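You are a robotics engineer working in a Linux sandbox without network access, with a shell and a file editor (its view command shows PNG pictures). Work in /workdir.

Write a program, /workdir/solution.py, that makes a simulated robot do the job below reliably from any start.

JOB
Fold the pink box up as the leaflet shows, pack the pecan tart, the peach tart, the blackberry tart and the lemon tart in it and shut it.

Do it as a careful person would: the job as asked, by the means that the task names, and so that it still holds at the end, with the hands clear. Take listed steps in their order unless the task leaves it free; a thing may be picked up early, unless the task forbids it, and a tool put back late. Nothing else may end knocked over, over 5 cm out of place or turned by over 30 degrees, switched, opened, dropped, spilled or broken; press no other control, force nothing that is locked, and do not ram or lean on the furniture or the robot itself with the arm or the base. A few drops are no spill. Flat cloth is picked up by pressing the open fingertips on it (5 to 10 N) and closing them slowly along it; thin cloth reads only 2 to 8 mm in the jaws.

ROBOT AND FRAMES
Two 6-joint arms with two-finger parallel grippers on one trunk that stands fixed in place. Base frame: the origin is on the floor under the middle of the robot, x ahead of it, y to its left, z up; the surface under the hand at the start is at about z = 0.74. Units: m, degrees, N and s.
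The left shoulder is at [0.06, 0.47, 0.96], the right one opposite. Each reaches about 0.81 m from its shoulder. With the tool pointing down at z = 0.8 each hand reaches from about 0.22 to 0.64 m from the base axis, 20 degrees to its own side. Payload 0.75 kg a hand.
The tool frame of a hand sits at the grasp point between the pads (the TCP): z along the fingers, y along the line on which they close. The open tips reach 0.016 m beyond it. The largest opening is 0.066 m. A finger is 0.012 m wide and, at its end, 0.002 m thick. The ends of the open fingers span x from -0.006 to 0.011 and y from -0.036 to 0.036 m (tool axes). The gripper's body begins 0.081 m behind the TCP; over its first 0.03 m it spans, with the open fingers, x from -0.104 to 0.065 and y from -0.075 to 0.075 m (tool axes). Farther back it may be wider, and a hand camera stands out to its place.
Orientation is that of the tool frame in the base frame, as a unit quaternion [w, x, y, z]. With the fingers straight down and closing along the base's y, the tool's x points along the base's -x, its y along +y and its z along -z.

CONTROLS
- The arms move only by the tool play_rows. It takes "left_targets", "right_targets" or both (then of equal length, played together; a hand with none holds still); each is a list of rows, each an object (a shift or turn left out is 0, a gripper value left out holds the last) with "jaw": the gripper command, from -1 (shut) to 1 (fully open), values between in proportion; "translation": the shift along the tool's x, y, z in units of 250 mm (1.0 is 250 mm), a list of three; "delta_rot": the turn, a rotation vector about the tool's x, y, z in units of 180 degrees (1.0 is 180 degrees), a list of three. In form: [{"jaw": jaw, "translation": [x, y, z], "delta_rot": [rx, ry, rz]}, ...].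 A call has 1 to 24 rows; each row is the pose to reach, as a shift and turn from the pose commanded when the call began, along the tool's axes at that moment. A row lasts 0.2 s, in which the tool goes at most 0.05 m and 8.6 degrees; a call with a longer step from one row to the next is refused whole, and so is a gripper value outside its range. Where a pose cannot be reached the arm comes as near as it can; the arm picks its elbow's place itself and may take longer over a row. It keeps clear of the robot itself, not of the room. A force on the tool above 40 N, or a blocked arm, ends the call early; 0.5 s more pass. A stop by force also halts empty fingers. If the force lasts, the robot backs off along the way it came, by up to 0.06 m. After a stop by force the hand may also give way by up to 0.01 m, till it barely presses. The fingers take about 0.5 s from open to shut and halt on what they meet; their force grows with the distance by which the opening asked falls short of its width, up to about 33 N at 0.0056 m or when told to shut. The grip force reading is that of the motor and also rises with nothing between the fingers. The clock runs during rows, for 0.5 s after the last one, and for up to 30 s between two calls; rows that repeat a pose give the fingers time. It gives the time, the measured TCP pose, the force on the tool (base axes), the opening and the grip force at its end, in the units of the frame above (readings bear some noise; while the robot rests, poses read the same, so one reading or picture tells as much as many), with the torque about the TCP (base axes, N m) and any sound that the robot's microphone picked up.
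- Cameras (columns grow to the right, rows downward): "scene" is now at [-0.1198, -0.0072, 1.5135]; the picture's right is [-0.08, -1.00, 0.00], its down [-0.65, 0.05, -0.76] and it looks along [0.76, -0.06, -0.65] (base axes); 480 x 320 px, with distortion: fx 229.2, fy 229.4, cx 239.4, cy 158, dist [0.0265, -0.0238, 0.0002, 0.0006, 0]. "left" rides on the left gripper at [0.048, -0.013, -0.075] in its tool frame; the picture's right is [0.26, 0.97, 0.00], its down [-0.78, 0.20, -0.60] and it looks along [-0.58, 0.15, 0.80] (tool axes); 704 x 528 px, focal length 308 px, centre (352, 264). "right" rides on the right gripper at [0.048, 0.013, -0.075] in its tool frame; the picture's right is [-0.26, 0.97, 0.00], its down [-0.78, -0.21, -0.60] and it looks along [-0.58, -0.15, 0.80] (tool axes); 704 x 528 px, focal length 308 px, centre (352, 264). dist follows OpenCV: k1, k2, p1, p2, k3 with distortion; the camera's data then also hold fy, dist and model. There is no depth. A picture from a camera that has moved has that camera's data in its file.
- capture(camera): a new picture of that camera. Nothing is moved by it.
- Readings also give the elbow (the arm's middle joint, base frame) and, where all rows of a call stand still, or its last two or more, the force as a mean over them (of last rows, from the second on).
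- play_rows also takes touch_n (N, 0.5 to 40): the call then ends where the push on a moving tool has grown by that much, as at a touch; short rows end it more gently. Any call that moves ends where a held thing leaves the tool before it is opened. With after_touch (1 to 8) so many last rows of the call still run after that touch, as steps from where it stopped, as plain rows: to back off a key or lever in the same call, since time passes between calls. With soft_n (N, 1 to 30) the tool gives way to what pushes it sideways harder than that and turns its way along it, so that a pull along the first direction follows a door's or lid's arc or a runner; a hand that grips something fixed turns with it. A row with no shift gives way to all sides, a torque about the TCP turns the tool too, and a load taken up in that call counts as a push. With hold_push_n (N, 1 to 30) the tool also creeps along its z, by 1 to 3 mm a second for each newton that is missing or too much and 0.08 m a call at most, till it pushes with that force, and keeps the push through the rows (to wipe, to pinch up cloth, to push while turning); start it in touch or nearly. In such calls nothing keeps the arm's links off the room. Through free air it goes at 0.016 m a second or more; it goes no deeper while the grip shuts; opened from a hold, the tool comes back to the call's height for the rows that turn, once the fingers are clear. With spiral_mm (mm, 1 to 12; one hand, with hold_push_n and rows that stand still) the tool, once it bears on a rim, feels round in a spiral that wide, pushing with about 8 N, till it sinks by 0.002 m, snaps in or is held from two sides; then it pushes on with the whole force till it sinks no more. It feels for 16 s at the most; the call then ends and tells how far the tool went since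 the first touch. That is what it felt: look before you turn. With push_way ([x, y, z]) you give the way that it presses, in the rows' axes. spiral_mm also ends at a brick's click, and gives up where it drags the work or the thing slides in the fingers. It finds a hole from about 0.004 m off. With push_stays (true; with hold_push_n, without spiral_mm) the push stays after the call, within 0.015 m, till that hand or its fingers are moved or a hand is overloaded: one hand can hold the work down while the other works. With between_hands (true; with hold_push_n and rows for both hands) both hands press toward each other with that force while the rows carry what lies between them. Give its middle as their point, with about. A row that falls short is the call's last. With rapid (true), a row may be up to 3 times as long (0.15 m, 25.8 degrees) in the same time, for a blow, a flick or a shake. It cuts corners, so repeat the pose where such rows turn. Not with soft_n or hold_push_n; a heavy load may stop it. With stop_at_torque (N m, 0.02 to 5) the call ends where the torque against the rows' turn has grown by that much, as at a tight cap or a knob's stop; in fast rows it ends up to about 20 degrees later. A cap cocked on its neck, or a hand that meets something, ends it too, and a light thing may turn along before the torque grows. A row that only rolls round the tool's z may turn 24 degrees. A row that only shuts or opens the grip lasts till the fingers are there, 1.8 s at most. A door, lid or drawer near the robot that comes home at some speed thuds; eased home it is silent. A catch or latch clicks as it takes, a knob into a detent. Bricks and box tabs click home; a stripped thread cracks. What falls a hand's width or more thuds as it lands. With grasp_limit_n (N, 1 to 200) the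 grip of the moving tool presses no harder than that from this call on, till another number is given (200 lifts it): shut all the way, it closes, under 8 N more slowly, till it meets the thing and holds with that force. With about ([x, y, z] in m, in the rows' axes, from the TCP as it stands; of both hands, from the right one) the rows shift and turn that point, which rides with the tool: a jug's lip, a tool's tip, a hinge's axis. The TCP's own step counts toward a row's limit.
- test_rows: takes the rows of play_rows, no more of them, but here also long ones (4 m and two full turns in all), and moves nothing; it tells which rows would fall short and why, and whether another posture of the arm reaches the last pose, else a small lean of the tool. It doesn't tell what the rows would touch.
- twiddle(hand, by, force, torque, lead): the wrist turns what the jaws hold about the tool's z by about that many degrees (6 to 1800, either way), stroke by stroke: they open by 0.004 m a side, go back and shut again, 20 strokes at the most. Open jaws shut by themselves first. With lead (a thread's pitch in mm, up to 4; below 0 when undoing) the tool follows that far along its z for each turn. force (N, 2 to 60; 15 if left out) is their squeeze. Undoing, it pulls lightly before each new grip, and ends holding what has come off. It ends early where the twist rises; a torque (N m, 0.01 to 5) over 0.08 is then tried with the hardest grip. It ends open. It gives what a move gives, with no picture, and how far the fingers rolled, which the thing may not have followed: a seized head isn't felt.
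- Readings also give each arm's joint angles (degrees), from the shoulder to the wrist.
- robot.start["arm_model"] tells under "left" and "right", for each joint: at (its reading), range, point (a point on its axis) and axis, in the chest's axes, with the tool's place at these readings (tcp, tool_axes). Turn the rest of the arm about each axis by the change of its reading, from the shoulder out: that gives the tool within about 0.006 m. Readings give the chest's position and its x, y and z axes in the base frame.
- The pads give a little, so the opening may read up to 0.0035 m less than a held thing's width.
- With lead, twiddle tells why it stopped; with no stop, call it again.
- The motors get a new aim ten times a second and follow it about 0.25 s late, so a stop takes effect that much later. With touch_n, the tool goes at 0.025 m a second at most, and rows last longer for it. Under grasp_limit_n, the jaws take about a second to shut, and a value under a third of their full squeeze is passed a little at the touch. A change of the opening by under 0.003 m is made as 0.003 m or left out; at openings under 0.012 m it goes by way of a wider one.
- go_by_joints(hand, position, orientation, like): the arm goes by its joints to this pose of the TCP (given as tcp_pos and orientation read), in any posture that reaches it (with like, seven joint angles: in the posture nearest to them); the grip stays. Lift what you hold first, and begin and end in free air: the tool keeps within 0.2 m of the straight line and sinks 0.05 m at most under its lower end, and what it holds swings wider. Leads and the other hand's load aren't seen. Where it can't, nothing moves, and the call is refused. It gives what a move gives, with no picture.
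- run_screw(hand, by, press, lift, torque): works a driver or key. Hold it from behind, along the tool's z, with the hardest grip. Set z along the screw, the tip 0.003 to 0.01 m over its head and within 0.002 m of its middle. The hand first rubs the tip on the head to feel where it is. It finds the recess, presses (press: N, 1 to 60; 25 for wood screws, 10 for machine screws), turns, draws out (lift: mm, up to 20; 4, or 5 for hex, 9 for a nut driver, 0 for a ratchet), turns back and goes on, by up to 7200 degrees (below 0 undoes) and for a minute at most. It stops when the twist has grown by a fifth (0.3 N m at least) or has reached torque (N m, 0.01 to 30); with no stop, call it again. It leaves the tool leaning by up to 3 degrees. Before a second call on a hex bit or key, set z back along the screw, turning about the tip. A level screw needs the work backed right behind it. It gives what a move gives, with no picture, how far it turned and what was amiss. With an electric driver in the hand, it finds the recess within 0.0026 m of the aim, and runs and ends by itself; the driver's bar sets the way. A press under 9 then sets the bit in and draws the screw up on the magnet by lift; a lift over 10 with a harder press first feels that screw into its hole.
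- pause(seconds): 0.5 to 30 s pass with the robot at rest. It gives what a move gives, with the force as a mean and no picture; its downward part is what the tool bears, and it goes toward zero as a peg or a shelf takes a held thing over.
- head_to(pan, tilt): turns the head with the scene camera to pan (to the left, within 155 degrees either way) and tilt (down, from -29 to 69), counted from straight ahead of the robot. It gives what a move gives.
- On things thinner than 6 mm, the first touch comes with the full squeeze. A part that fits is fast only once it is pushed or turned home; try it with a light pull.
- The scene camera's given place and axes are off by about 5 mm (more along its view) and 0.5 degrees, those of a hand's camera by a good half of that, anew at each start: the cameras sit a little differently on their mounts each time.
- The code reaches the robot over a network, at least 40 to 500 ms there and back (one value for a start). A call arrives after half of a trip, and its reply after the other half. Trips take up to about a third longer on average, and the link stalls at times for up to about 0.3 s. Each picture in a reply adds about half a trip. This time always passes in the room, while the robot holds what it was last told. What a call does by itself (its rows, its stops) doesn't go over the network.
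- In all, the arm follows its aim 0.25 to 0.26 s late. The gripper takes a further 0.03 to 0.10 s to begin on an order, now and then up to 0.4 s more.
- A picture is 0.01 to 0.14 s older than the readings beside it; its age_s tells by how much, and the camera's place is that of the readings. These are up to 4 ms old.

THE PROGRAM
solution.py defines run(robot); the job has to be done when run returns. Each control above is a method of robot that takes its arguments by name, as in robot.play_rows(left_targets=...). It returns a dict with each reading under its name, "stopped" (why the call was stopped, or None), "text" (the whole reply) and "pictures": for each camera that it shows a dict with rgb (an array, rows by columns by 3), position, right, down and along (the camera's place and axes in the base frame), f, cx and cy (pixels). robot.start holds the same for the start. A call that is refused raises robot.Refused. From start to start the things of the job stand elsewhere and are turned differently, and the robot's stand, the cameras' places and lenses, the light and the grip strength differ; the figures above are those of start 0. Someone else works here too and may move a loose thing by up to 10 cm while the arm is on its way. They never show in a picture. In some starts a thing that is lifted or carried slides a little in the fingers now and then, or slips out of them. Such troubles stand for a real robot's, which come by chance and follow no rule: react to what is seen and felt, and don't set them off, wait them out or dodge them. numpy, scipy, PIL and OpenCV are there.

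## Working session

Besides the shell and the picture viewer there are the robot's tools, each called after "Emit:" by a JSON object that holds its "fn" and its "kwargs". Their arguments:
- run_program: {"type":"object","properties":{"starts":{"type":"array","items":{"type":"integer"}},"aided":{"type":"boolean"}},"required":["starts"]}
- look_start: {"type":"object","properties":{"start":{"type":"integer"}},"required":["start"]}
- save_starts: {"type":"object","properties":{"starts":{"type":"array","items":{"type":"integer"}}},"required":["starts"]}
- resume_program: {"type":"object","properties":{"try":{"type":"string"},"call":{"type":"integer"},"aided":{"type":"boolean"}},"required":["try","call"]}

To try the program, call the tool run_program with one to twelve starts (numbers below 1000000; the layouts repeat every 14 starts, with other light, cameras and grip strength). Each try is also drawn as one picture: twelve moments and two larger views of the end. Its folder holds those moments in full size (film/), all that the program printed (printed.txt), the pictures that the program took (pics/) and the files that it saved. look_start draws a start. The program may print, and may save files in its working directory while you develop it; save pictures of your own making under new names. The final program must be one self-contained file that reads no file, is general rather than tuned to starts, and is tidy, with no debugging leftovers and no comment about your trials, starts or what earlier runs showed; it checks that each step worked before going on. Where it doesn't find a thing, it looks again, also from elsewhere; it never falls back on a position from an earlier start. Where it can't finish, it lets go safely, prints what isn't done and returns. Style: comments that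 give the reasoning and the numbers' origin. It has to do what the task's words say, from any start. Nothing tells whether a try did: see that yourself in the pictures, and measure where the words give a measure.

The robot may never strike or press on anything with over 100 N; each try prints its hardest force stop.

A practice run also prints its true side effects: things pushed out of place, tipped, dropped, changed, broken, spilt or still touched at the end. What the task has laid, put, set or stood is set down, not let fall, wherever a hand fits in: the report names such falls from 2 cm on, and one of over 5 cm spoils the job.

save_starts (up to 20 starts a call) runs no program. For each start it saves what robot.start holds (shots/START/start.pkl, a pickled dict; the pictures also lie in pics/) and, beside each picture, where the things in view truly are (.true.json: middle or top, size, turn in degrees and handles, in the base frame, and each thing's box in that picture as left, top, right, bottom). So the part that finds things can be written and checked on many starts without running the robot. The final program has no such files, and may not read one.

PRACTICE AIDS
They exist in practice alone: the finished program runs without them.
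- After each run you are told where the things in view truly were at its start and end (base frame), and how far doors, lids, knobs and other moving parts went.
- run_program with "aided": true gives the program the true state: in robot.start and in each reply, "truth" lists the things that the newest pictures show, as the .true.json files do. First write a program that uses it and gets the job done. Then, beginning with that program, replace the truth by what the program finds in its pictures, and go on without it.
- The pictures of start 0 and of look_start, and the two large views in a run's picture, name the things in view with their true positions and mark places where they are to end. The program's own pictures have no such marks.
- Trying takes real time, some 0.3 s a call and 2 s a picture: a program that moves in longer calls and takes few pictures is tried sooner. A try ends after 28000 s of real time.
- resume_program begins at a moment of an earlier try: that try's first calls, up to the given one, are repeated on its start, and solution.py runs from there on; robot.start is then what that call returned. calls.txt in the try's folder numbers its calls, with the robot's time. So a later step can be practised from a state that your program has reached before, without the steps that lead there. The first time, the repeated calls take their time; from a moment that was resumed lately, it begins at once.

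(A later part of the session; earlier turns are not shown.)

```bash
cd /workdir && cat p3_box.py && cat p6_steps.py
```

```text
# ---------------------------------------------------------------- the box

CARD = 0.003
WALL = 0.0512                                  # from a wall's crease to its top edge
# The blank, in mm, as measured from above. The origin is the middle of the floor and y runs
# toward the lid. Each panel: parent, and its outline, which starts with the crease and runs
# counterclockwise. A name that ends in "+" has a mirror image at negative x.
_BLANK = {
    "floor": (None, [(-76.7, -81.5), (76.7, -81.5), (76.7, 81.5), (-76.7, 81.5)]),
    "side+": ("floor", [(76.5, 78.5), (76.5, -78.5), (127.7, -78.5), (127.7, 78.5)]),
    "front ear+": ("side+", [(125.8, -78.5), (79.7, -78.5), (79.7, -138), (115.5, -138), (125.8, -118)]),
    "back ear+": ("side+", [(79.5, 78.5), (125.8, 78.5), (125.8, 116.5), (115.5, 136.8), (79.5, 136.8)]),
    "front wall": ("floor", [(78, -81.5), (-78, -81.5), (-78, -132.7), (78, -132.7)]),
    "wall top": ("front wall", [(74, -132.7), (-74, -132.7), (-74, -139.3), (74, -139.3)]),
    "inner wall": ("wall top", [(72.7, -139.3), (-72.7, -139.3), (-72.7, -188.2), (-59.5, -188.2),
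                                (-59, -191.2), (-26.5, -191.2), (-26, -188.2), (26, -188.2),
                                (26.5, -191.2), (59, -191.2), (59.5, -188.2), (72.7, -188.2)]),
    "back wall": ("floor", [(-76.6, 81.5), (76.6, 81.5), (76.6, 133), (-76.6, 133)]),
    "lid": ("back wall", [(-72.3, 133), (72.3, 133), (72.3, 285.5), (-72.3, 285.5)]),
    "wing+": ("lid", [(71.5, 278.8), (71.5, 138), (80, 140.5), (88, 145), (97.2, 155), (107.3, 170),
                      (115, 185.5), (115, 263)]),
    "flap": ("lid", [(-68, 285.5), (68, 285.5), (55.3, 328.3), (-55.3, 328.3)]),
}
PANELS = {}
for _name, (_parent, _outline) in _BLANK.items():
    _outline = np.array(_outline) * MM
    PANELS[_name] = _parent, _outline
    if _name.endswith("+"):
        PANELS[_name.replace("+", "-")] = (_parent.replace("+", "-"),
                                           np.roll(_outline[::-1], 2, axis=0) * [-1, 1])
CREASES = [name for name in PANELS if name != "floor"]


class Box:
    """Where the box stands and how far each crease is folded, in degrees."""

    def __init__(self, x, y, yaw):
        self.x, self.y, self.yaw = x, y, yaw
        self.angle = dict.fromkeys(CREASES, 0.0)

    def copy(self, **changes):
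        twin = Box(self.x, self.y, self.yaw)
        twin.angle = dict(self.angle)
        twin.__dict__.update(changes)
        return twin

    def folded(self, angles):
        return self.copy(angle={**self.angle, **angles})

    @property
    def axes(self):
        return turn(Z, self.yaw)

    def point(self, x, y, z):
        """A point given from the middle of the floor, with z from the table."""
        return vec(self.x, self.y, TABLE) + self.axes @ vec(x, y, z)

    def frames(self):
        """For each panel (R, t), which take the flat blank's mid-plane to the base frame."""
        frames = {"floor": (self.axes, self.point(0, 0, CARD / 2))}
        for name in CREASES:
            parent, outline = PANELS[name]
            R, t = frames[parent]
            a, b = np.c_[outline[:2], [0, 0]]
            fold = turn(unit(b - a), self.angle[name])
            frames[name] = R @ fold, t + R @ (a - fold @ a)
        return frames

    def crease(self, name):
        """The crease's middle, and the ways outward, along it and inward-up, with the flap unfolded."""
        parent, outline = PANELS[name]
        R, t = self.frames()[parent]
        a, b = np.c_[outline[:2], [0, 0]]
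        along = unit(b - a)
        return t + R @ (a + b) / 2, R @ np.cross(Z, along), R @ along, R[:, 2]

    def edge(self, name):
        """How far out from its crease, and how high over it, a flap ends."""
        angle, end = 0, np.zeros(2)
        for panel in (name, "inner wall") if name == "wall top" else (name,):
            angle += self.angle[panel]
            end += reach_of(panel) * vec(cos(angle), sin(angle))
        return end

    def middle(self, name):
        R, t = self.frames()[name]
        return t + R @ np.r_[PANELS[name][1].mean(0), 0]


def reach_of(name):
    """How far a flap stands out from its crease, not counting tabs."""
    outline = PANELS[name][1]
    along = unit(outline[1] - outline[0])
    return ((outline - outline[0]) @ [-along[1], along[0]]).max() - 0.003 * (name == "inner wall")


# ---------------------------------------------------------------- folding

# At this tilt the outer fingertip grazes the table when the inner one is on the 3 mm card.
LEVEL = -2.4
SIDES = ["side-", "side+"]
UPRIGHT = 86                                   # a side wall whose ears swing clear of the floor


# The stroke for the front wall: the inner fingertip's y and z (mm, box axes), the hand's lean
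# toward the front (degrees) and the jaws' span (mm).
FRONT_STROKE = [(-205, 40, 30, 0), (-198, 2, 30, 0), (-186, 2, 30, 0), (-185, 8, 30, 0), (-183, 16, 30, 0),
                (-179, 26, 30, 0), (-171, 36, 30, 0), (-158, 47, 30, 0), (-142, 61, 30, 0), (-124, 75, 30, 14),
                (-103, 83, 33, 30), (-81, 86, 36, 45), (-60, 83, 37, 52), (-43, 77, 37, 52),
                (-38, 67, 25, 51), (-37, 56, 13, 48), (-42, 44, 0, 42), (-52, 33, 0, 32), (-63, 27, 0, 21),
                (-68, 25, 0, 16)]


def set_angle(most):
    """Where a crease comes to rest after being bent to most degrees."""
    return max(0.6 * (most - 10), 0)


def bend_for(rest):
    return rest / 0.6 + 10


def leaning(way, lean, roll):
    """A hand whose body leans by lean degrees toward way; at roll 0 its fingers close along way."""
    return hand_axes(-sin(lean) * way - cos(lean) * Z, way) @ turn(Z, roll)


def against(point, normal, R, depth=0.0):
    """Where the tip is when the last depth of the shut fingers touches the plane through point."""
    corners = np.array([(x * (TIP_HALF + 0.3 * h), y * (0.002 + 0.36 * h), -h)
                        for h in (0, depth) for x in (-1, 1) for y in (-1, 1)])
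    return point - normal * (corners @ R.T @ normal).min()


def backed(pose, distance):
    return pose[0] - distance * pose[1][:, 2], pose[1]


class Job:
    def __init__(self, robot):
        self.rig = Rig(robot)
        self.eyes = Eyes(self.rig)
        self.left, self.right = self.rig.arms

    @property
    def box(self):
        return self.eyes.box

    def expect(self, angles):
        self.eyes.box = self.box.folded(angles)

    def plan(self, arms, path, other=None, leans=range(-30, 31, 5)):
        """Picks arm, camera side and lean about the closing line for the poses path(twist)."""
        options = []
        for rank, arm in enumerate(arms):
            for flip in (0, 180):
                for lean in leans:
                    twist = turn(Z, flip) @ turn(Y, lean)
                    poses = path(twist)
                    q = arm.ik(*poses[0])
                    if q is not None:
                        cost = 0.2 * abs(lean) + 3 * rank + 0.3 * abs(q[5] - arm.q[5])
                        options.append((cost, arm, poses, (arm, twist)))
        return self.rig.choose(options, other and other.outline(other.q))

    def pin(self, name, offset):
        """Where the inner fingertip stands so that the outer one clears the flap's edge by 4.5 mm."""
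        middle, out, along, _ = self.box.crease(name)
        inset = min(OPENING - 0.0045 - self.box.edge(name)[0], reach_of(name) - 0.003)
        return middle + offset * along + CARD / 2 * Z - inset * out, out, inset

    @staticmethod
    def rocked(pin, out, twist, tilt, span, lift=0.0):
        """The pose with the inner fingertip on pin, and the outer one raised by rocking over it."""
        R = hand_axes(sin(tilt) * out - cos(tilt) * Z, out) @ twist
        corner = TIP_HALF * abs(R[2, 0])       # a hand that leans stands on a corner of its tip
        return pin + span / 2 * (cos(tilt) * out + sin(tilt) * Z) + (lift + corner) * Z, R

    def straddle(self, arms, name, offset):
        """Brings the open hand over a flap and measures the flap from there."""
        for _ in range(4):
            pin, out, _ = self.pin(name, offset)
            envelope = ((-3, OPENING, 0.07), (-3, OPENING), (20, 0.055), (42, 0.05), (45, 0.02))
            arm, twist = self.plan(arms, lambda t: [self.rocked(pin, out, t, *step) for step in envelope])
            self.rig.park(self.rig.other(arm))
            self.rig.travel(arm, *self.rocked(pin, out, twist, -3, OPENING, 0.075), OPENING)
            creases = carried_by(name) if name == "wall top" else [name]
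            if not self.eyes.glance(arm, creases):
                self.eyes.look(arm, creases)
            elif np.linalg.norm(self.pin(name, offset)[0] - pin) < 0.025:
                return arm, twist
        raise Trouble("the %s keeps moving away" % name)

    def touch_down(self, arm, pin, out, twist, tilt, press, **options):
        rig = self.rig
        rig.move(arm, *[Way(*self.rocked(pin, out, twist, tilt, OPENING, lift)) for lift in (0.06, 0.006)],
                 **options)
        rig.settle(arm)
        rig.move(arm, Way(*self.rocked(pin, out, twist, tilt, OPENING)), Way(), Way(push=-press * Z), step=0.003)

    def pinch(self, arm, twist, name, offset):
        """Raises a flap that lies flat, or nearly so.

        The inner fingertip presses the card down beside the crease, and the outer pad squeezes the
        flap's edge and takes it up by friction as the hand rocks over the inner tip.
        """
        rig = self.rig
        pin, out, inset = self.pin(name, offset)
        length, rise = np.linalg.norm(self.box.edge(name)), self.box.edge(name)[1]
        # The edge stays at one spot of the pad, which ties the jaws' span and the tilt to the fold.
        track = []
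        for fold in np.arange(np.degrees(np.arcsin(rise / length)), 100, 3.0):
            edge = vec(inset + length * cos(fold), length * sin(fold))
            span = np.sqrt(max(edge @ edge - rise ** 2, 1e-6))
            tilt = np.degrees(np.arctan2(edge[1], edge[0]) - np.arctan2(rise, span))
            if tilt > 42:
                break
            track.append((tilt, span, fold))
        self.touch_down(arm, pin, out, twist, LEVEL, 18, grasp_limit_n=10)
        reached = 0
        with suppress(Stopped):
            # Rock slowly at first: the outer tip can slide up to the edge only once the table
            # bears little of it, and must be there before it has risen by the card's thickness.
            rig.move(arm, *[Way(*self.rocked(pin, out, twist, tilt, track[0][1]), 0)
                            for tilt in np.r_[[LEVEL] * 5, np.linspace(LEVEL, 0, 12)]])
            # Closing drags the box a little; rock about the tip where it now is.
            pin = pin + out * (out @ (rig.where(arm)[0] - arm.pose()[0]) + 0.0015)
            self.note("pinch", arm)
            for part in np.array_split(np.array(track[1:]), 4):
                # The press helps to shut the tilted jaws, so the motor has to add less.
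                rig.move(arm, *[Way(*self.rocked(pin, out, twist, tilt, span)) for tilt, span, _ in part],
                         grasp_limit_n=float(max(4, 11 - 11 * sin(part[-1][0]))))
                self.note("t%d f%d w%d" % (part[-1][0], part[-1][2], part[-1][1] * 1000), arm)
                if rig.gap(arm) < part[-1][1] - 0.012:         # the edge has slid on the pad
                    break
                reached = part[-1][2]
            # A crease takes its set slowly. The jaws stay as they are meanwhile.
            rig.move(arm, *[Way(width=max(rig.gap(arm) - 0.001, 0.001))] * (8 if reached > 30 else 1), Way(push=0 * Z))
        p, R = rig.where(arm)
        closing = R[:, 1] * np.sign(R[:, 1] @ out)
        # The outer tip goes beyond the flap's edge, so that the flap springs back without moving the box.
        clear = p + (OPENING - rig.gap(arm)) / 2 * closing + 0.004 * Z + (inset - 0.005) * out
        rig.move(arm, Way(clear, R, OPENING), Way(), Way(), Way(clear - 0.07 * R[:, 2]), grasp_limit_n=200)
        self.expect({name: max(self.box.angle[name], set_angle(reached))})

    def rake(self, arm, twist, name, offset, most):
        """Bends a raised flap over to most degrees, or as far toward that as the jaws' span allows.

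        The inner fingertip pins the card, and the outer one goes over the crease on an arc: high
        enough for a good lever, and well below the flap's edge.
        """
        rig = self.rig
        pin, out, inset = self.pin(name, offset)
        length = reach_of(name)
        # Tilted further, the gripper's rail would meet the opposite side wall, or the table.
        limit = 28 if "side" in name else 45
        ways = []
        for fold in np.r_[np.arange(30, most, 8.0), most] - 3:     # the card's thickness adds 3 degrees
            radius = min(length - 0.014, np.sqrt(OPENING ** 2 - (inset * sin(fold)) ** 2) - inset * cos(fold),
                         inset * sin(limit) / max(sin(fold - limit), 0.1))
            tip = vec(inset + radius * cos(fold), radius * sin(fold))
            tilt, span = np.degrees(np.arctan2(tip[1], tip[0])), min(np.linalg.norm(tip), OPENING)
            # The flap's edge must stay 2 mm short of the inner pad.
            if inset * cos(tilt) + length * cos(fold + 3 - tilt) < 0.002:
                break
            ways.append(Way(*self.rocked(pin, out, twist, tilt, span), span))
            reached = fold + 3
        self.touch_down(arm, pin, out, twist, 0, 22 if most > 140 else 14)
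        rig.move(arm, *ways, *[Way()] * 10, step=0.005)
        self.note("most %d inset %d" % (reached, inset * 1000), arm)
        rig.move(arm, *ways[::-1], Way(*self.rocked(pin, out, twist, 0, OPENING), OPENING), Way(push=0 * Z),
                 Way(*self.rocked(pin, out, twist, 0, OPENING, 0.07)), step=0.01)
        self.expect({name: max(self.box.angle[name], set_angle(reached))})
        if reached > 140:
            # From 135 degrees on, a side's ears bear on the card beside it and bend back.
            self.expect(dict.fromkeys(carried_by(name)[1:], -10.0))

    def stand_up(self, arms, name, goal, offsets):
        """Creases a flap that lies on the table until it stays within 5 degrees of goal."""
        extra = 0
        for attempt in range(10):
            offset = offsets[attempt % len(offsets)]
            arm, twist = self.straddle(arms, name, offset)
            before = self.box.angle[name]
            if before < 42:
                self.pinch(arm, twist, name, offset)
                continue
            self.rake(arm, twist, name, offset, min(bend_for(goal) + extra, 168))
            self.eyes.look(arm, [name])
            if self.box.angle[name] > goal - 5:
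                return
            if before > 65:
                extra += (goal - self.box.angle[name]) / 0.6
        raise Trouble("the %s doesn't stay up" % name)

    # -- moving the box

    def drag(self, arm, x, y):
        """Slides the flat blank under two fingertips, which grip it better than the table does."""
        rig = self.rig
        start = self.box.point(0, 0.05, CARD)
        shift = vec(x - self.box.x, y - self.box.y, 0)
        across = np.cross(Z, unit(start - arm.shoulder))

        def path(twist):
            R = hand_axes(-Z, across) @ twist
            return [(against(start + step, Z, R), R) for step in (0.06 * Z, 0 * Z, shift, shift + 0.06 * Z)]

        above, first, last, clear = path(self.plan([arm], path)[1])
        rig.park(rig.other(arm))
        rig.travel(arm, *above, OPENING)
        rig.move(arm, Way(first[0] + 0.005 * Z), Way(*first), Way(push=-14 * Z), Way(), step=0.012)
        rig.move(arm, Way(*last), Way(), Way(push=0 * Z), Way(*clear), step=0.012)
        self.eyes.box = self.box.copy(x=x, y=y)
        if not self.eyes.glance(arm):
            self.eyes.locate()
            self.eyes.look(arm)

    def grip_poses(self, box, name, offset, twist):
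        """The hand on a side wall that stands upright, 20 mm below its top edge."""
        R, t = box.folded({name: UPRIGHT}).frames()[name]
        side = X if name == "side+" else -X
        return t + R @ (0.108 * side + offset * Y), R @ hand_axes(-side, Z) @ twist

    def grip(self, arm, name, pose):
        rig = self.rig
        rig.park(rig.other(arm))
        rig.travel(arm, *backed(pose, 0.06), 0.05)
        rig.move(arm, Way(*pose), Way())
        rig.settle(arm)
        rig.move(arm, Way(width=0.012), Way(), Way(width=0), *[Way()] * 3, grasp_limit_n=200)
        self.note("grip", arm)
        if not 0.0005 < rig.gap(arm) < 0.006:
            self.let_go(arm)
            raise Trouble("the side wall was not between the fingers")
        self.expect({name: UPRIGHT})

    def let_go(self, arm):
        """Lifts a hand that holds the box, by a wall or by pressing on it."""
        rig = self.rig
        rig.move(arm, Way(push=0 * Z), Way(), Way(width=0.03 * (rig.gap(arm) > 0.0005)), Way(), Way(),
                 Way(*backed(arm.pose(), 0.07)))

    def carry(self, x, y, yaw):
        """Takes the box by a side wall and slides it to a new place; yaw may differ by any amount."""
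        rig, box = self.rig, self.box
        stages = [box.copy(x=box.x + f * (x - box.x), y=box.y + f * (y - box.y), yaw=box.yaw + f * (yaw - box.yaw))
                  for f in np.linspace(0, 1, 2 + int(abs(yaw - box.yaw) / 10))]
        options = []
        for name, arm, flip, lean, offset in product(SIDES, rig.arms, (0, 180), range(-30, 31, 10), (-0.04, 0, 0.04)):
            if box.angle[name] > 50:
                poses = [self.grip_poses(stage, name, offset, turn(Z, flip) @ turn(Y, lean)) for stage in stages]
                options.append((0.2 * abs(lean) + 50 * abs(offset), arm,
                                [backed(poses[0], 0.06), *poses, backed(poses[-1], 0.06)], (arm, name, poses)))
        arm, name, poses = rig.choose(options)
        self.grip(arm, name, poses[0])
        rig.move(arm, *[Way(*pose) for pose in poses[1:]], Way(), step=0.012, turn_step=4)
        self.note("carried", arm)
        self.let_go(arm)
        self.eyes.box = self.box.copy(x=x, y=y, yaw=wrap(yaw))
        self.eyes.look(arm, SIDES)

    def hold_side(self, arm, name, away):
        """Holds a side wall upright and presses the box down by it; the hand leans toward away."""
        options = []
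        for flip, lean, offset in product((0, 180), range(-40, 41, 5), (0.02, 0.04)):
            pose = self.grip_poses(self.box, name, offset * away[1], turn(Z, flip) @ turn(Y, lean))
            toward = self.box.axes @ away
            cost = 0.2 * abs(np.degrees(np.arcsin(-pose[1][:, 2] @ toward)) - 30) + 3 * pose[1][:, 0] @ toward
            options.append((cost - 50 * offset, arm, [backed(pose, 0.06), pose], pose))
        self.grip(arm, name, self.rig.choose(options))
        self.rig.move(arm, Way(push=-10 * Z))

    # -- folding with one hand while the other holds the box

    def hold(self, arm, spot, away, leans=(40, 35, 30, 25)):
        """Presses the box down with shut fingers; the hand leans away from the work."""
        rig = self.rig
        point, options = self.box.point(*spot), []
        for (rank, lean), heading, roll in product(enumerate(leans), (0, -20, 20), range(0, 360, 90)):
            R = leaning(turn(Z, heading) @ self.box.axes @ away, lean, roll)
            poses = [(against(point, Z, R) + lift * Z, R) for lift in (0.075, 0.005, 0)]
            # The dummy camera, on the tool's -x side, stands out the most: keep it off the work.
            options.append((rank + 0.1 * abs(heading) + 6 * (R[:, 0] @ self.box.axes @ away), arm, poses, poses))
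        above, near, down = rig.choose(options)
        rig.park(rig.other(arm))
        rig.travel(arm, *above, 0)
        rig.move(arm, Way(*near), Way(), Way(*down), Way(push=-10 * Z))

    def sweep(self, arm, name, most):
        """Pushes an ear or a side round to most degrees with shut fingers, and lets it come back."""
        rig, other = self.rig, self.rig.other(arm)
        start = self.box.angle[name]
        frames = [self.box.folded({name: angle}).frames()[name]
                  for angle in np.r_[np.arange(start - 18, most, 9.0), most]]
        # On the outer face, 16 mm under the top edge; on an ear, 36 mm from its crease.
        spot = vec(0.110 if "+" in name else -0.110,
                   0.1145 if "back" in name else -0.1145 if "front" in name else -0.05, -CARD / 2)
        inward = unit((arm.shoulder - self.box.middle(name)) * vec(1, 1, 0))
        options = []
        for lean, heading, roll in product(range(0, 36, 5), (0, -30, 30), range(0, 360, 45)):
            R = leaning(turn(Z, heading) @ inward, lean, roll)
            arc = [(against(t + F @ spot, -F[:, 2], R, 0.016), R) for F, t in frames]
            poses = [(arc[0][0] + 0.05 * Z, R), *arc]
            options.append((0.3 * lean + 0.02 * abs(heading), arm, poses[::3] + poses[-1:], poses))
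        poses = rig.choose(options, other.outline(other.q))
        rig.travel(arm, *poses[0], 0)
        rig.move(arm, *[Way(*pose) for pose in poses[1:]], *[Way()] * (10 if most > 100 else 1))
        self.note("sweep %s %d" % (name, most), arm)
        back = poses[:0:-1][:9]
        rig.move(arm, *[Way(*pose) for pose in back], Way(back[-1][0] + 0.05 * Z))
        self.expect({name: max(start, set_angle(most), 84 * (most < 100))})

    def turn_in_ear(self, arm, name, goal):
        extra = 0
        for _ in range(4):
            self.sweep(arm, name, min(bend_for(goal) + extra, 165))
            self.eyes.look(arm, [name, PANELS[name][0]])
            if self.box.angle[name] > goal - 8:
                return
            extra += min((goal - self.box.angle[name]) / 0.6, 15)
        raise Trouble("the %s doesn't stay in" % name)

    def roll_front(self, arm):
        """Raises the front wall and rolls the inner wall over the ears, in one stroke."""
        rig, box, other = self.rig, self.box, self.rig.other(arm)
        front = box.axes @ -Y

        def path(twist):
            ways = []
            for y, z, lean, span in FRONT_STROKE:
                R = leaning(front, lean, 0)
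                tip = box.point(0, y * MM, z * MM) + span * MM / 2 * R[:, 1]
                ways.append(Way(tip + TIP_HALF * abs((R @ twist)[2, 0]) * Z, R @ twist, span * MM,
                                -1.5 * front * (y > -150)))
            return ways

        ways = path(self.plan([arm], lambda twist: [(way.p, way.R) for way in path(twist)], other)[1])
        rig.travel(arm, ways[0].p, ways[0].R, 0)
        for k, way in enumerate(ways[1:]):
            rig.move(arm, way, step=0.006)
            self.note("front %s" % (FRONT_STROKE[k + 1],), arm)
        rig.move(arm, Way(width=0), *[Way()] * 8, grasp_limit_n=15)
        self.note("squeezed", arm)
        self.scene("squeezed")
        rig.move(arm, Way(width=0.03), Way(), Way(), Way(*backed(arm.pose(), 0.07)), grasp_limit_n=200)
        self.note("released", arm)
        self.expect({"front wall": 90, "wall top": 90, "inner wall": 90, "side+": 88, "side-": 88,
                     "front ear+": 90, "front ear-": 90})

    def note(self, *words):
        pass
```

```bash
cd /workdir && cat p4_vis.py && cat p4b_scene.py
```

```text
# ---------------------------------------------------------------- pictures

# Where the open fingers stand in the left camera's picture; the right one's is its mirror image.
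FINGER_PIXELS = [[(0, 150), (255, 150), (262, 205), (150, 400), (110, 528), (0, 528)],
                 [(435, 205), (470, 205), (704, 335), (704, 528), (440, 528), (425, 260)]]


class View:
    """A picture with its camera's place (t) and axes (R) in the base frame."""

    def __init__(self, picture, hand=None):
        self.rgb = picture["rgb"]
        self.focal = vec(picture["f"], picture.get("fy", picture["f"]))
        self.centre = vec(picture["cx"], picture["cy"])
        self.dist = np.array(picture["dist"], float) if "dist" in picture else None
        u, _, v = np.linalg.svd(np.stack([picture["right"], picture["down"], picture["along"]], 1))
        self.R, self.t = u @ v, np.array(picture["position"], float)
        self.slack = vec(0.008, 0.008, 0.008, 0.012, 0.012, 0.012)   # doubt about t (m) and R (rad)
        self.smooth = cv2.GaussianBlur(self.rgb.astype("f4"), (0, 0), 0.7)
        red, green, blue = np.moveaxis(np.log(self.smooth + 12), 2, 0)
        # Differences of logarithms don't change with the light: about 0.15 on the card and 0 on
        # wood, paper and the card's grey cut edge.
        self.pink = (red + blue) / 2 - green
        self.light = np.log(self.smooth @ vec(0.4, 0.1, 0.5).astype("f4") + 25)
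        self.clear = np.ones(self.rgb.shape[:2], "u1")
        if hand:
            cv2.fillPoly(self.clear, [np.array(p, "i4") for p in FINGER_PIXELS], 0)
            self.clear = np.ascontiguousarray(self.clear[:, ::-1] if hand == "right" else self.clear)

    def project(self, points, shift=np.zeros(6)):
        """Pixel coordinates (array indices) and depth, with the camera moved by shift."""
        c = (points - self.t - shift[:3]) @ (rot(shift[3:]) @ self.R)
        xy = c[:, :2] / np.maximum(c[:, 2:], 1e-3)
        if self.dist is not None:
            r2 = np.minimum((xy ** 2).sum(1, keepdims=True), 2)
            xy = xy * (1 + self.dist[0] * r2 + self.dist[1] * r2 ** 2)
        return xy * self.focal + self.centre - 0.5, c[:, 2]

    def placed(self, t, R):
        twin = copy.copy(self)
        twin.t, twin.R = t, R
        return twin

    def shifted(self, shift):
        return self.placed(self.t + shift[:3], rot(shift[3:]) @ self.R)

    def sample(self, layer, pixels):
        return map_coordinates(layer, [pixels[..., 1], pixels[..., 0]], order=1, mode="nearest")

    def shows(self, pixels, depth):
        height, width = self.clear.shape
        inside = (depth > 0.03) & (pixels > 4).all(1) & (pixels < [width - 5, height - 5]).all(1)
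        index = np.where(inside[:, None], pixels, 0).astype(int)
        return inside & (self.clear[index[:, 1], index[:, 0]] > 0)


def _edge_samples():
    """Points every 4 mm round all panels: panel, place, way along, and the crease there, if any."""
    rows = []
    creases = {name: PANELS[name][1][:2] for name in CREASES}
    for index, (name, (_, outline)) in enumerate(PANELS.items()):
        own = [c for c in CREASES if name in (c, PANELS[c][0])]
        for a, b in zip(outline, np.roll(outline, -1, 0)):
            count = int(np.linalg.norm(b - a) / 0.004)
            for p in a + (b - a) * (np.arange(count)[:, None] + 0.5) / max(count, 1):
                crease = -1
                for c in own:
                    start, end = creases[c]
                    f = np.clip((p - start) @ (end - start) / ((end - start) @ (end - start)), 0, 1)
                    if np.linalg.norm(start + f * (end - start) - p) < 0.001:
                        crease = CREASES.index(c)
                rows.append([index, crease, *p, 0, *unit(b - a), 0])
    rows = np.array(rows)
    return rows[:, 0].astype(int), rows[:, 1].astype(int), rows[:, 2:5], rows[:, 5:8]


EDGE_PANEL, EDGE_CREASE, EDGE_PLACE, EDGE_ALONG = _edge_samples()
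HULLS = [cv2.convexHull(outline.astype("f4"))[:, 0].astype(float) for _, outline in PANELS.values()]


def panel_frames(box):
    frames = box.frames()
    return np.array([frames[name][0] for name in PANELS]), np.array([frames[name][1] for name in PANELS])


def hidden(points, eye, Rs, ts, own=-1):
    """Which points lie behind a panel other than their own."""
    covered = np.zeros(len(points), bool)
    for index, hull in enumerate(HULLS):
        a, b = (points - ts[index]) @ Rs[index], (eye - ts[index]) @ Rs[index]
        top = np.sign(b[2]) * CARD / 2
        crosses = (own != index) & ((a[:, 2] - top) * np.sign(b[2]) < -0.0008)
        if crosses.any():
            a = a[crosses]
            hit = (a + (b - a) * ((top - a[:, 2]) / (b[2] - a[:, 2] + 1e-12))[:, None])[:, None, :2] - hull
            side = np.roll(hull, -1, 0) - hull
            inside = (side[:, 0] * hit[..., 1] - side[:, 1] * hit[..., 0]) / np.linalg.norm(side, axis=1)
            covered[crosses] |= inside.min(1) > -0.0005
    return covered


class Outline:
    """The edges of the box's faces that a view should show, and where the picture has them."""

    def __init__(self, view, box, panels=None):
        self.view = view
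        Rs, ts = panel_frames(box)
        fold = np.r_[[box.angle[name] for name in CREASES], 0][EDGE_CREASE]
        keep = (EDGE_CREASE < 0) | (fold > 40)          # a crease shows only once it is well folded
        if panels is not None:
            keep &= np.isin(EDGE_PANEL, [list(PANELS).index(name) for name in panels])
        panel, along, fold = EDGE_PANEL[keep], EDGE_ALONG[keep], fold[keep]
        R, t = Rs[panel], ts[panel]
        outward = np.cross(along, Z)
        sight = view.t - np.einsum("nij,nj->ni", R, EDGE_PLACE[keep]) - t
        facing = (sight * R[:, :, 2]).sum(1) / np.linalg.norm(sight, axis=1)
        face = np.sign(facing)[:, None]
        # At a crease the inner faces meet short of it, and the outer ones go round it.
        mitre = np.minimum(np.tan(np.radians(fold / 2)), np.where(facing > 0, 3, 0.5))[:, None]
        place = EDGE_PLACE[keep] + CARD / 2 * face * (Z - mitre * outward)
        points = np.einsum("nij,nj->ni", R, place) + t
        pixels, depth = view.project(points)
        tangent = view.project(points + 1e-4 * np.einsum("nij,nj->ni", R, along))[0] - pixels
        across = view.project(points + 1e-4 * np.einsum("nij,nj->ni", R, outward))[0] - pixels
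        normal = tangent[:, ::-1] * [1, -1] / (np.linalg.norm(tangent, axis=1, keepdims=True) + 1e-12)
        normal *= np.sign((normal * across).sum(1))[:, None]
        # Inside a fold there is no edge to see, and a face seen edge-on is too narrow.
        seen = view.shows(pixels, depth) & (abs(facing) > 0.15) & ((fold == 0) | (facing < 0))
        seen[seen] = ~hidden(points[seen], view.t, Rs, ts, panel[seen])
        self.panel, self.place, self.pixels, self.normal = panel[seen], place[seen], pixels[seen], normal[seen]
        # A crease is rounded, and a face that hangs over lies in deep shade.
        self.weight = (np.where(fold == 0, 1.0, 0.3) * np.where(face[:, 0] * R[:, 2, 2] < -0.1, 0.3, 1))[seen]

    def search(self, reach):
        """Within reach pixels across each edge: where the pink face ends, and how clearly (0 to 1)."""
        view = self.view
        stride = 0.5 if reach < 10 else 1.0
        offsets = np.arange(-reach - 3, reach + 3.01, stride)
        line = self.pixels[:, None] + self.normal[:, None] * offsets[:, None]
        pink, light = view.sample(view.pink, line), view.sample(view.light, line)
        one, n = int(1 / stride), len(offsets) - int(6 / stride)
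        pink, light = ([layer[:, k * one:k * one + n] for k in range(7)] for layer in (pink, light))
        inner = (pink[0] + pink[1]) / 2
        fade = (pink[1] + pink[2] - pink[4] - pink[5]) / 2
        step = light[2] - light[4]
        strength = np.maximum(fade, 0) / 0.12 + np.minimum(abs(step), 1.2) / 0.5
        # The face must be pink and lit; black beyond it is a finger, not the card's end.
        strength *= np.clip((inner - 0.03) / 0.04, 0, 1) * (light[1] > np.log(58))
        strength *= np.where((light[6] < np.log(52)) & (light[1] > np.log(100)), 0.2, 1)
        offsets = offsets[3 * one:3 * one + n]
        best = np.clip((strength * np.exp(-0.5 * (offsets / (0.9 * reach)) ** 2)).argmax(1), 1, n - 2)
        a, b, c = (strength[np.arange(len(best)), best + k] for k in (-1, 0, 1))
        found = offsets[best] + stride * np.clip(0.5 * (a - c) / np.minimum(a - 2 * b + c, -1e-6), -1, 1)
        self.target = self.pixels + self.normal * found[:, None]
        self.clarity = np.clip((b - 0.2) / 0.5, 0, 1) * (b >= np.maximum(a, c) * 0.9)
        return self

    def misfit(self, frames, shift):
        Rs, ts = frames
        points = np.einsum("nij,nj->ni", Rs[self.panel], self.place) + ts[self.panel]
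        return ((self.view.project(points, shift)[0] - self.target) * self.normal).sum(1)


def support(views, box, panels=None, reach=2.0):
    """How many of the edge points that should show are found, and how many should show."""
    outlines = [Outline(view, box, panels).search(reach) for view in views]
    return sum(o.clarity @ o.weight for o in outlines), sum(o.weight.sum() for o in outlines)


def borne_out(views, box, panels, least):
    found, due = support(views, box, panels)
    return found > max(least, 0.6 * due)


def changed(box, changes):
    """The box with x, y, yaw and crease angles changed by the given amounts."""
    moved = box.copy(**{k: getattr(box, k) + v for k, v in changes.items() if k not in CREASES})
    return moved.folded({k: box.angle[k] + v for k, v in changes.items() if k in CREASES})


def linearise(outlines, box, doubt):
    """The misfits, and how they change per spread of each unknown: the box's, then the cameras'."""
    def misfits(frames, shifts):
        return np.concatenate([o.misfit(frames, s) for o, s in zip(outlines, shifts)])

    frames, still = panel_frames(box), np.zeros((len(outlines), 6))
    slack = np.concatenate([o.view.slack for o in outlines])
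    misfit = misfits(frames, still)
    columns = [misfits(panel_frames(changed(box, {k: 1e-3 * v})), still) for k, v in doubt.items()]
    columns += [misfits(frames, d.reshape(-1, 6)) for d in 1e-3 * np.diag(slack)]
    return misfit, (np.array(columns) - misfit).T / 1e-3


def refine(views, box, doubt, reaches=(12, 8, 5, 3, 2, 2), panels=None):
    """Fits the box, and small shifts of the cameras, to the edges.

    doubt gives the prior spread of what may change: "x" and "y" in m, "yaw" and creases in
    degrees. Returns the box, the shifted views and the spread that is left.
    """
    count = len(doubt)
    spread = np.r_[list(doubt.values()), np.concatenate([view.slack for view in views])]

    def state(x):
        shifts = (x * spread)[count:].reshape(-1, 6)
        return changed(box, dict(zip(doubt, x * spread))), [v.shifted(s) for v, s in zip(views, shifts)]

    x = np.zeros(len(spread))
    for reach in reaches:
        current, shifted = state(x)
        outlines = [Outline(view, current, panels).search(reach) for view in shifted]
        trust = np.concatenate([o.clarity * o.weight for o in outlines])
        misfit, J = linearise(outlines, current, doubt)
        scale, change = max(0.8, 0.3 * reach), np.zeros_like(x)
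        for wide in (2, 2, 1, 1, 1, 1):
            # Neighbouring points err together, so each counts as a third of a measurement.
            w = trust / (1 + ((misfit + J @ change) / (wide * scale)) ** 2) ** 2 / scale ** 2 / 3
            A = J.T @ (J * w[:, None]) + np.eye(len(x))
            change = -np.linalg.solve(A, J.T @ (w * misfit) + x)
        x = x + change
    return (*state(x), dict(zip(doubt, np.sqrt(np.diag(np.linalg.inv(A))) * spread)))


def promise(view, box, doubt):
    """How much a picture from this view would tell about the unknowns (log of the gain)."""
    outline = Outline(view, box)
    outline.target = outline.pixels
    _, J = linearise([outline], box, doubt)
    A = J.T @ (J * outline.weight[:, None]) / 3 + np.eye(J.shape[1])
    return -0.5 * np.log(np.diag(np.linalg.inv(A))[:len(doubt)]).sum()


def carried_by(name):
    """A panel and all that hang on it."""
    return [name] + [c for child in CREASES if PANELS[child][0] == name for c in carried_by(child)]


def merit(views, box, panels=None, reach=2.0):
    """Edges found count for a guess, and edges missed count half as much against it."""
    found, due = support(views, box, panels, reach)
    return found - 0.35 * due


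def scan(views, box, name):
    """The crease's angles that the edges bear out best."""
    angles = np.arange(-15, 170, 3.0)
    score = np.array([merit(views, box.folded({name: a}), carried_by(name), 5.0) for a in angles])
    peaks = [k for k in np.argsort(-score) if score[k] >= score[max(k - 2, 0):k + 3].max()]
    return angles[peaks[:2]]


POSE_DOUBT = {"x": 0.01, "y": 0.01, "yaw": 3.0}


def measure(views, box, creases):
    """Fits the box's place and the named creases, which may be far from what was expected."""
    loose = [panel for name in creases for panel in carried_by(name)]
    # Any flap that stands up may have been nudged by a few degrees.
    raised = {name: 4.0 for name in CREASES if box.middle(name)[2] > TABLE + CARD}
    doubt = {**POSE_DOUBT, **raised, **dict.fromkeys(creases, 10.0)}
    fits = [refine(views, box, doubt, (25, 16, 10, 6, 4, 3, 2, 2))]
    placed, shifted, _ = refine(views, box, POSE_DOUBT, (35, 25, 16, 10, 6, 4),
                                [panel for panel in PANELS if panel not in loose])
    fits.append(refine(views, placed, doubt, (8, 5, 3, 2, 2)))
    for name in creases:
        best = max(fits, key=lambda fit: merit(fit[1], fit[0]))[0]
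        start = placed.folded(best.angle)
        fits += [refine(views, start.folded({name: angle}), doubt, (8, 5, 3, 2, 2))
                 for angle in scan(shifted, start, name)]
    return max(fits, key=lambda fit: merit(fit[1], fit[0]))


# ---------------------------------------------------------------- calibration

# Outline points of the two open fingertips in the left camera's picture, and the tips' corners.
TIP_PIXELS = {-1: [(190, 173.5), (249.2, 170.2), (248.4, 199.6), (198.3, 289.5)],
              1: [(500, 245.3), (452.2, 219.1), (439.8, 242.7), (448.5, 289.5)]}
TIP_CORNERS = np.array([TIP + (x * 0.00515, side * OPENING / 2, 0) for side in (-1, 1) for x in (1, -1)])


def tip_corners(view, hand):
    """The four corners of the dark fingertips in a picture, each where two fitted lines cross."""
    value = view.smooth.max(2)
    shifts = np.mgrid[-30:31, -30:31].reshape(2, -1).T
    corners = []
    for side in (-1, 1):
        shape = np.array(TIP_PIXELS[side if hand == "left" else -side]) - 0.5
        if hand == "right":
            shape[:, 0] = view.rgb.shape[1] - 1 - shape[:, 0]
        points = np.array([np.linspace(a + 0.12 * (b - a), b - 0.12 * (b - a), 20)
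                           for a, b in zip(shape, shape[1:])])
        normals = np.array([unit((b - a)[::-1] * [1, -1]) for a, b in zip(shape, shape[1:])])[:, None]
        normals *= np.sign((normals * (points[:, :1] - shape.mean(0))).sum(2, keepdims=True))
        tries = points + shifts[:, None, None]
        contrast = np.log((view.sample(value, tries + 2.5 * normals) + 8)
                          / (view.sample(value, tries - 2.5 * normals) + 8))
        points = points + shifts[np.minimum(contrast, 0.6).sum((1, 2)).argmax()]
        offsets = np.arange(-5, 5.01, 0.25)
        rise = np.diff(view.sample(value, points[:, :, None] + normals[:, :, None] * offsets[:, None]))
        rise = np.maximum(rise, 0) ** 3 + 1e-9
        points = points + normals * ((rise * (offsets[:-1] + 0.125)).sum(2) / rise.sum(2))[..., None]
        fits = [cv2.fitLine(p.astype("f4"), cv2.DIST_WELSCH, 0.5, 0.01, 0.01).ravel().astype(float)
                for p in points]
        lines = [np.cross([x, y, 1], [x + dx, y + dy, 1]) for dx, dy, x, y in fits]
        corners += [c[:2] / c[2] for c in (np.cross(lines[0], lines[1]), np.cross(lines[1], lines[2]))]
    return np.array(corners)


# ---------------------------------------------------------------- the table from above

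CELL = 0.004
GRID_CORNER, GRID_SHAPE = vec(-0.1, -0.8), (300, 400)
STENCIL = 100                                  # cells from a stencil's middle to its border
LEAFLET_HALF = 0.19                            # half the leaflet's width, as seen from above


def grid_cells():
    return np.indices(GRID_SHAPE).reshape(2, -1).T * CELL + GRID_CORNER


def from_above(view, layer, height):
    """A picture's layer laid out on a level plane over the table: rows along x, columns along y."""
    cells = grid_cells()
    pixels, _ = view.project(np.c_[cells, np.full(len(cells), TABLE + height)])
    return view.sample(layer, pixels).reshape(GRID_SHAPE)


def stencil(shapes):
    """Paints (outline, value) pairs in their order; outlines are in m from the stencil's middle."""
    image = np.zeros((2 * STENCIL + 1,) * 2, "u1")
    for outline, value in shapes:
        cv2.fillPoly(image, [((outline[:, 1::-1] / CELL + STENCIL) * 16).astype("i4")], value, shift=4)
    return image


def rim(image, cells):
    """A band round all that is painted."""
    return (cv2.dilate(image, cv2.getStructuringElement(cv2.MORPH_ELLIPSE, (2 * cells + 1,) * 2)) > 0) & (image == 0)


def rectangle(x0, x1, y0, y1, yaw):
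    return np.array([(x0, y0, 0), (x1, y0, 0), (x1, y1, 0), (x0, y1, 0)]) @ turn(Z, yaw).T


def best_match(image, pattern, yaws, low, high):
    """Where between low and high the image is highest in pattern(yaw)[0] against pattern(yaw)[1].

    Returns the contrast, in units of the scatter within both regions, and x, y and yaw.
    """
    cells = grid_cells()
    allowed = ((cells > low) & (cells < high)).all(1)
    best = (-np.inf,)
    for yaw in yaws:
        means, scatter = [], 0.05 ** 2
        for region in pattern(yaw):
            kernel = region.astype("f4") / max(region.sum(), 1)
            means.append(cv2.filter2D(image, -1, kernel))
            scatter = scatter + cv2.filter2D(image ** 2, -1, kernel) - means[-1] ** 2
        score = np.where(allowed, ((means[0] - means[1]) / np.sqrt(scatter)).ravel(), -np.inf)
        best = max(best, (score.max(), *cells[score.argmax()], yaw))
    return best


def card_level(view):
    """Brightness in red and blue, in which card and paper outshine wood; shade counts as wood."""
    level = from_above(view, view.light, CARD)
    return np.maximum(level, np.percentile(level[110:170, 120:320], 35))


def find_box(view, box, yaws):
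    """The box's place in the scene picture, with its creases as given."""
    def pattern(yaw):
        shapes = []
        for name, (R, t) in box.copy(yaw=yaw).frames().items():
            corners = np.c_[PANELS[name][1], np.zeros(len(PANELS[name][1]))] @ R.T + t
            cast = view.t + (corners - view.t) * (view.t[2] - TABLE - CARD) / (view.t[2] - corners[:, 2:])
            # Only faces that look upward are sure to be bright.
            shapes.append((corners[:, 2].mean(), cast - box.point(0, 0, 0), 2 if abs(R[2, 2]) > 0.8 else 1))
        image = stencil(shape[1:] for shape in sorted(shapes, key=lambda shape: shape[0]))
        return image == 2, rim(image, 5)

    level = card_level(view)
    _, x, y, yaw = best_match(level, pattern, yaws, (0.2, -0.3), (0.65, 0.6))
    score, x, y, yaw = best_match(level, pattern, yaw + np.arange(-4, 4.1), (x - 0.03, y - 0.03), (x + 0.03, y + 0.03))
    return box.copy(x=x, y=y, yaw=wrap(yaw)), score


def find_leaflet(view, box):
    """The middle of the leaflet's foot, and the way it faces: a white sheet behind the flat blank."""
    def pattern(yaw):
        sheet = stencil([(rectangle(0, 0.2, -LEAFLET_HALF, LEAFLET_HALF, yaw), 1)])
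        front = stencil([(rectangle(-0.03, 0.06, -0.25, 0.25, yaw), 1)]) > 0
        return front & (sheet > 0), front & rim(sheet, 6)

    level = card_level(view)
    blank = stencil([(np.c_[outline, np.zeros(len(outline))] @ box.axes.T, 1) for _, outline in PANELS.values()])
    rows, columns = np.nonzero(cv2.dilate(blank, np.ones((5, 5), "u1")))
    row, column = np.round((vec(box.x, box.y) - GRID_CORNER) / CELL).astype(int) - STENCIL
    level[rows + row, columns + column] = level.min()
    score, x, y, yaw = best_match(level, pattern, range(-30, 31, 3), (0.45, -0.3), (0.85, 0.5))
    return vec(x, y, TABLE), turn(Z, yaw), score


def find_tray(view):
    """Roughly where the tarts are: four warm spots, 82 by 90 mm apart, on a grey sheet on warm wood."""
    def places(yaw):
        return rectangle(-0.041, 0.041, -0.045, 0.045, yaw)

    def pattern(yaw):
        image = stencil([(rectangle(-0.085, 0.085, -0.095, 0.095, yaw), 1)]
                        + [(place + radius * CIRCLE, value) for radius, value in ((0.036, 2), (0.024, 3))
                           for place in places(yaw)])
        return (image == 3) | rim(image, 3), image == 1

    warmth = np.log((view.smooth[..., 0] + 12) / (view.smooth[..., 2] + 12))
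    score, x, y, yaw = best_match(from_above(view, warmth, 0.015), pattern, range(0, 180, 6), (0.25, -0.6), (0.8, 0.1))
    return places(yaw) + vec(x, y, TABLE), score


CIRCLE = np.array([turn(Z, angle) @ X for angle in range(0, 360, 10)])
```

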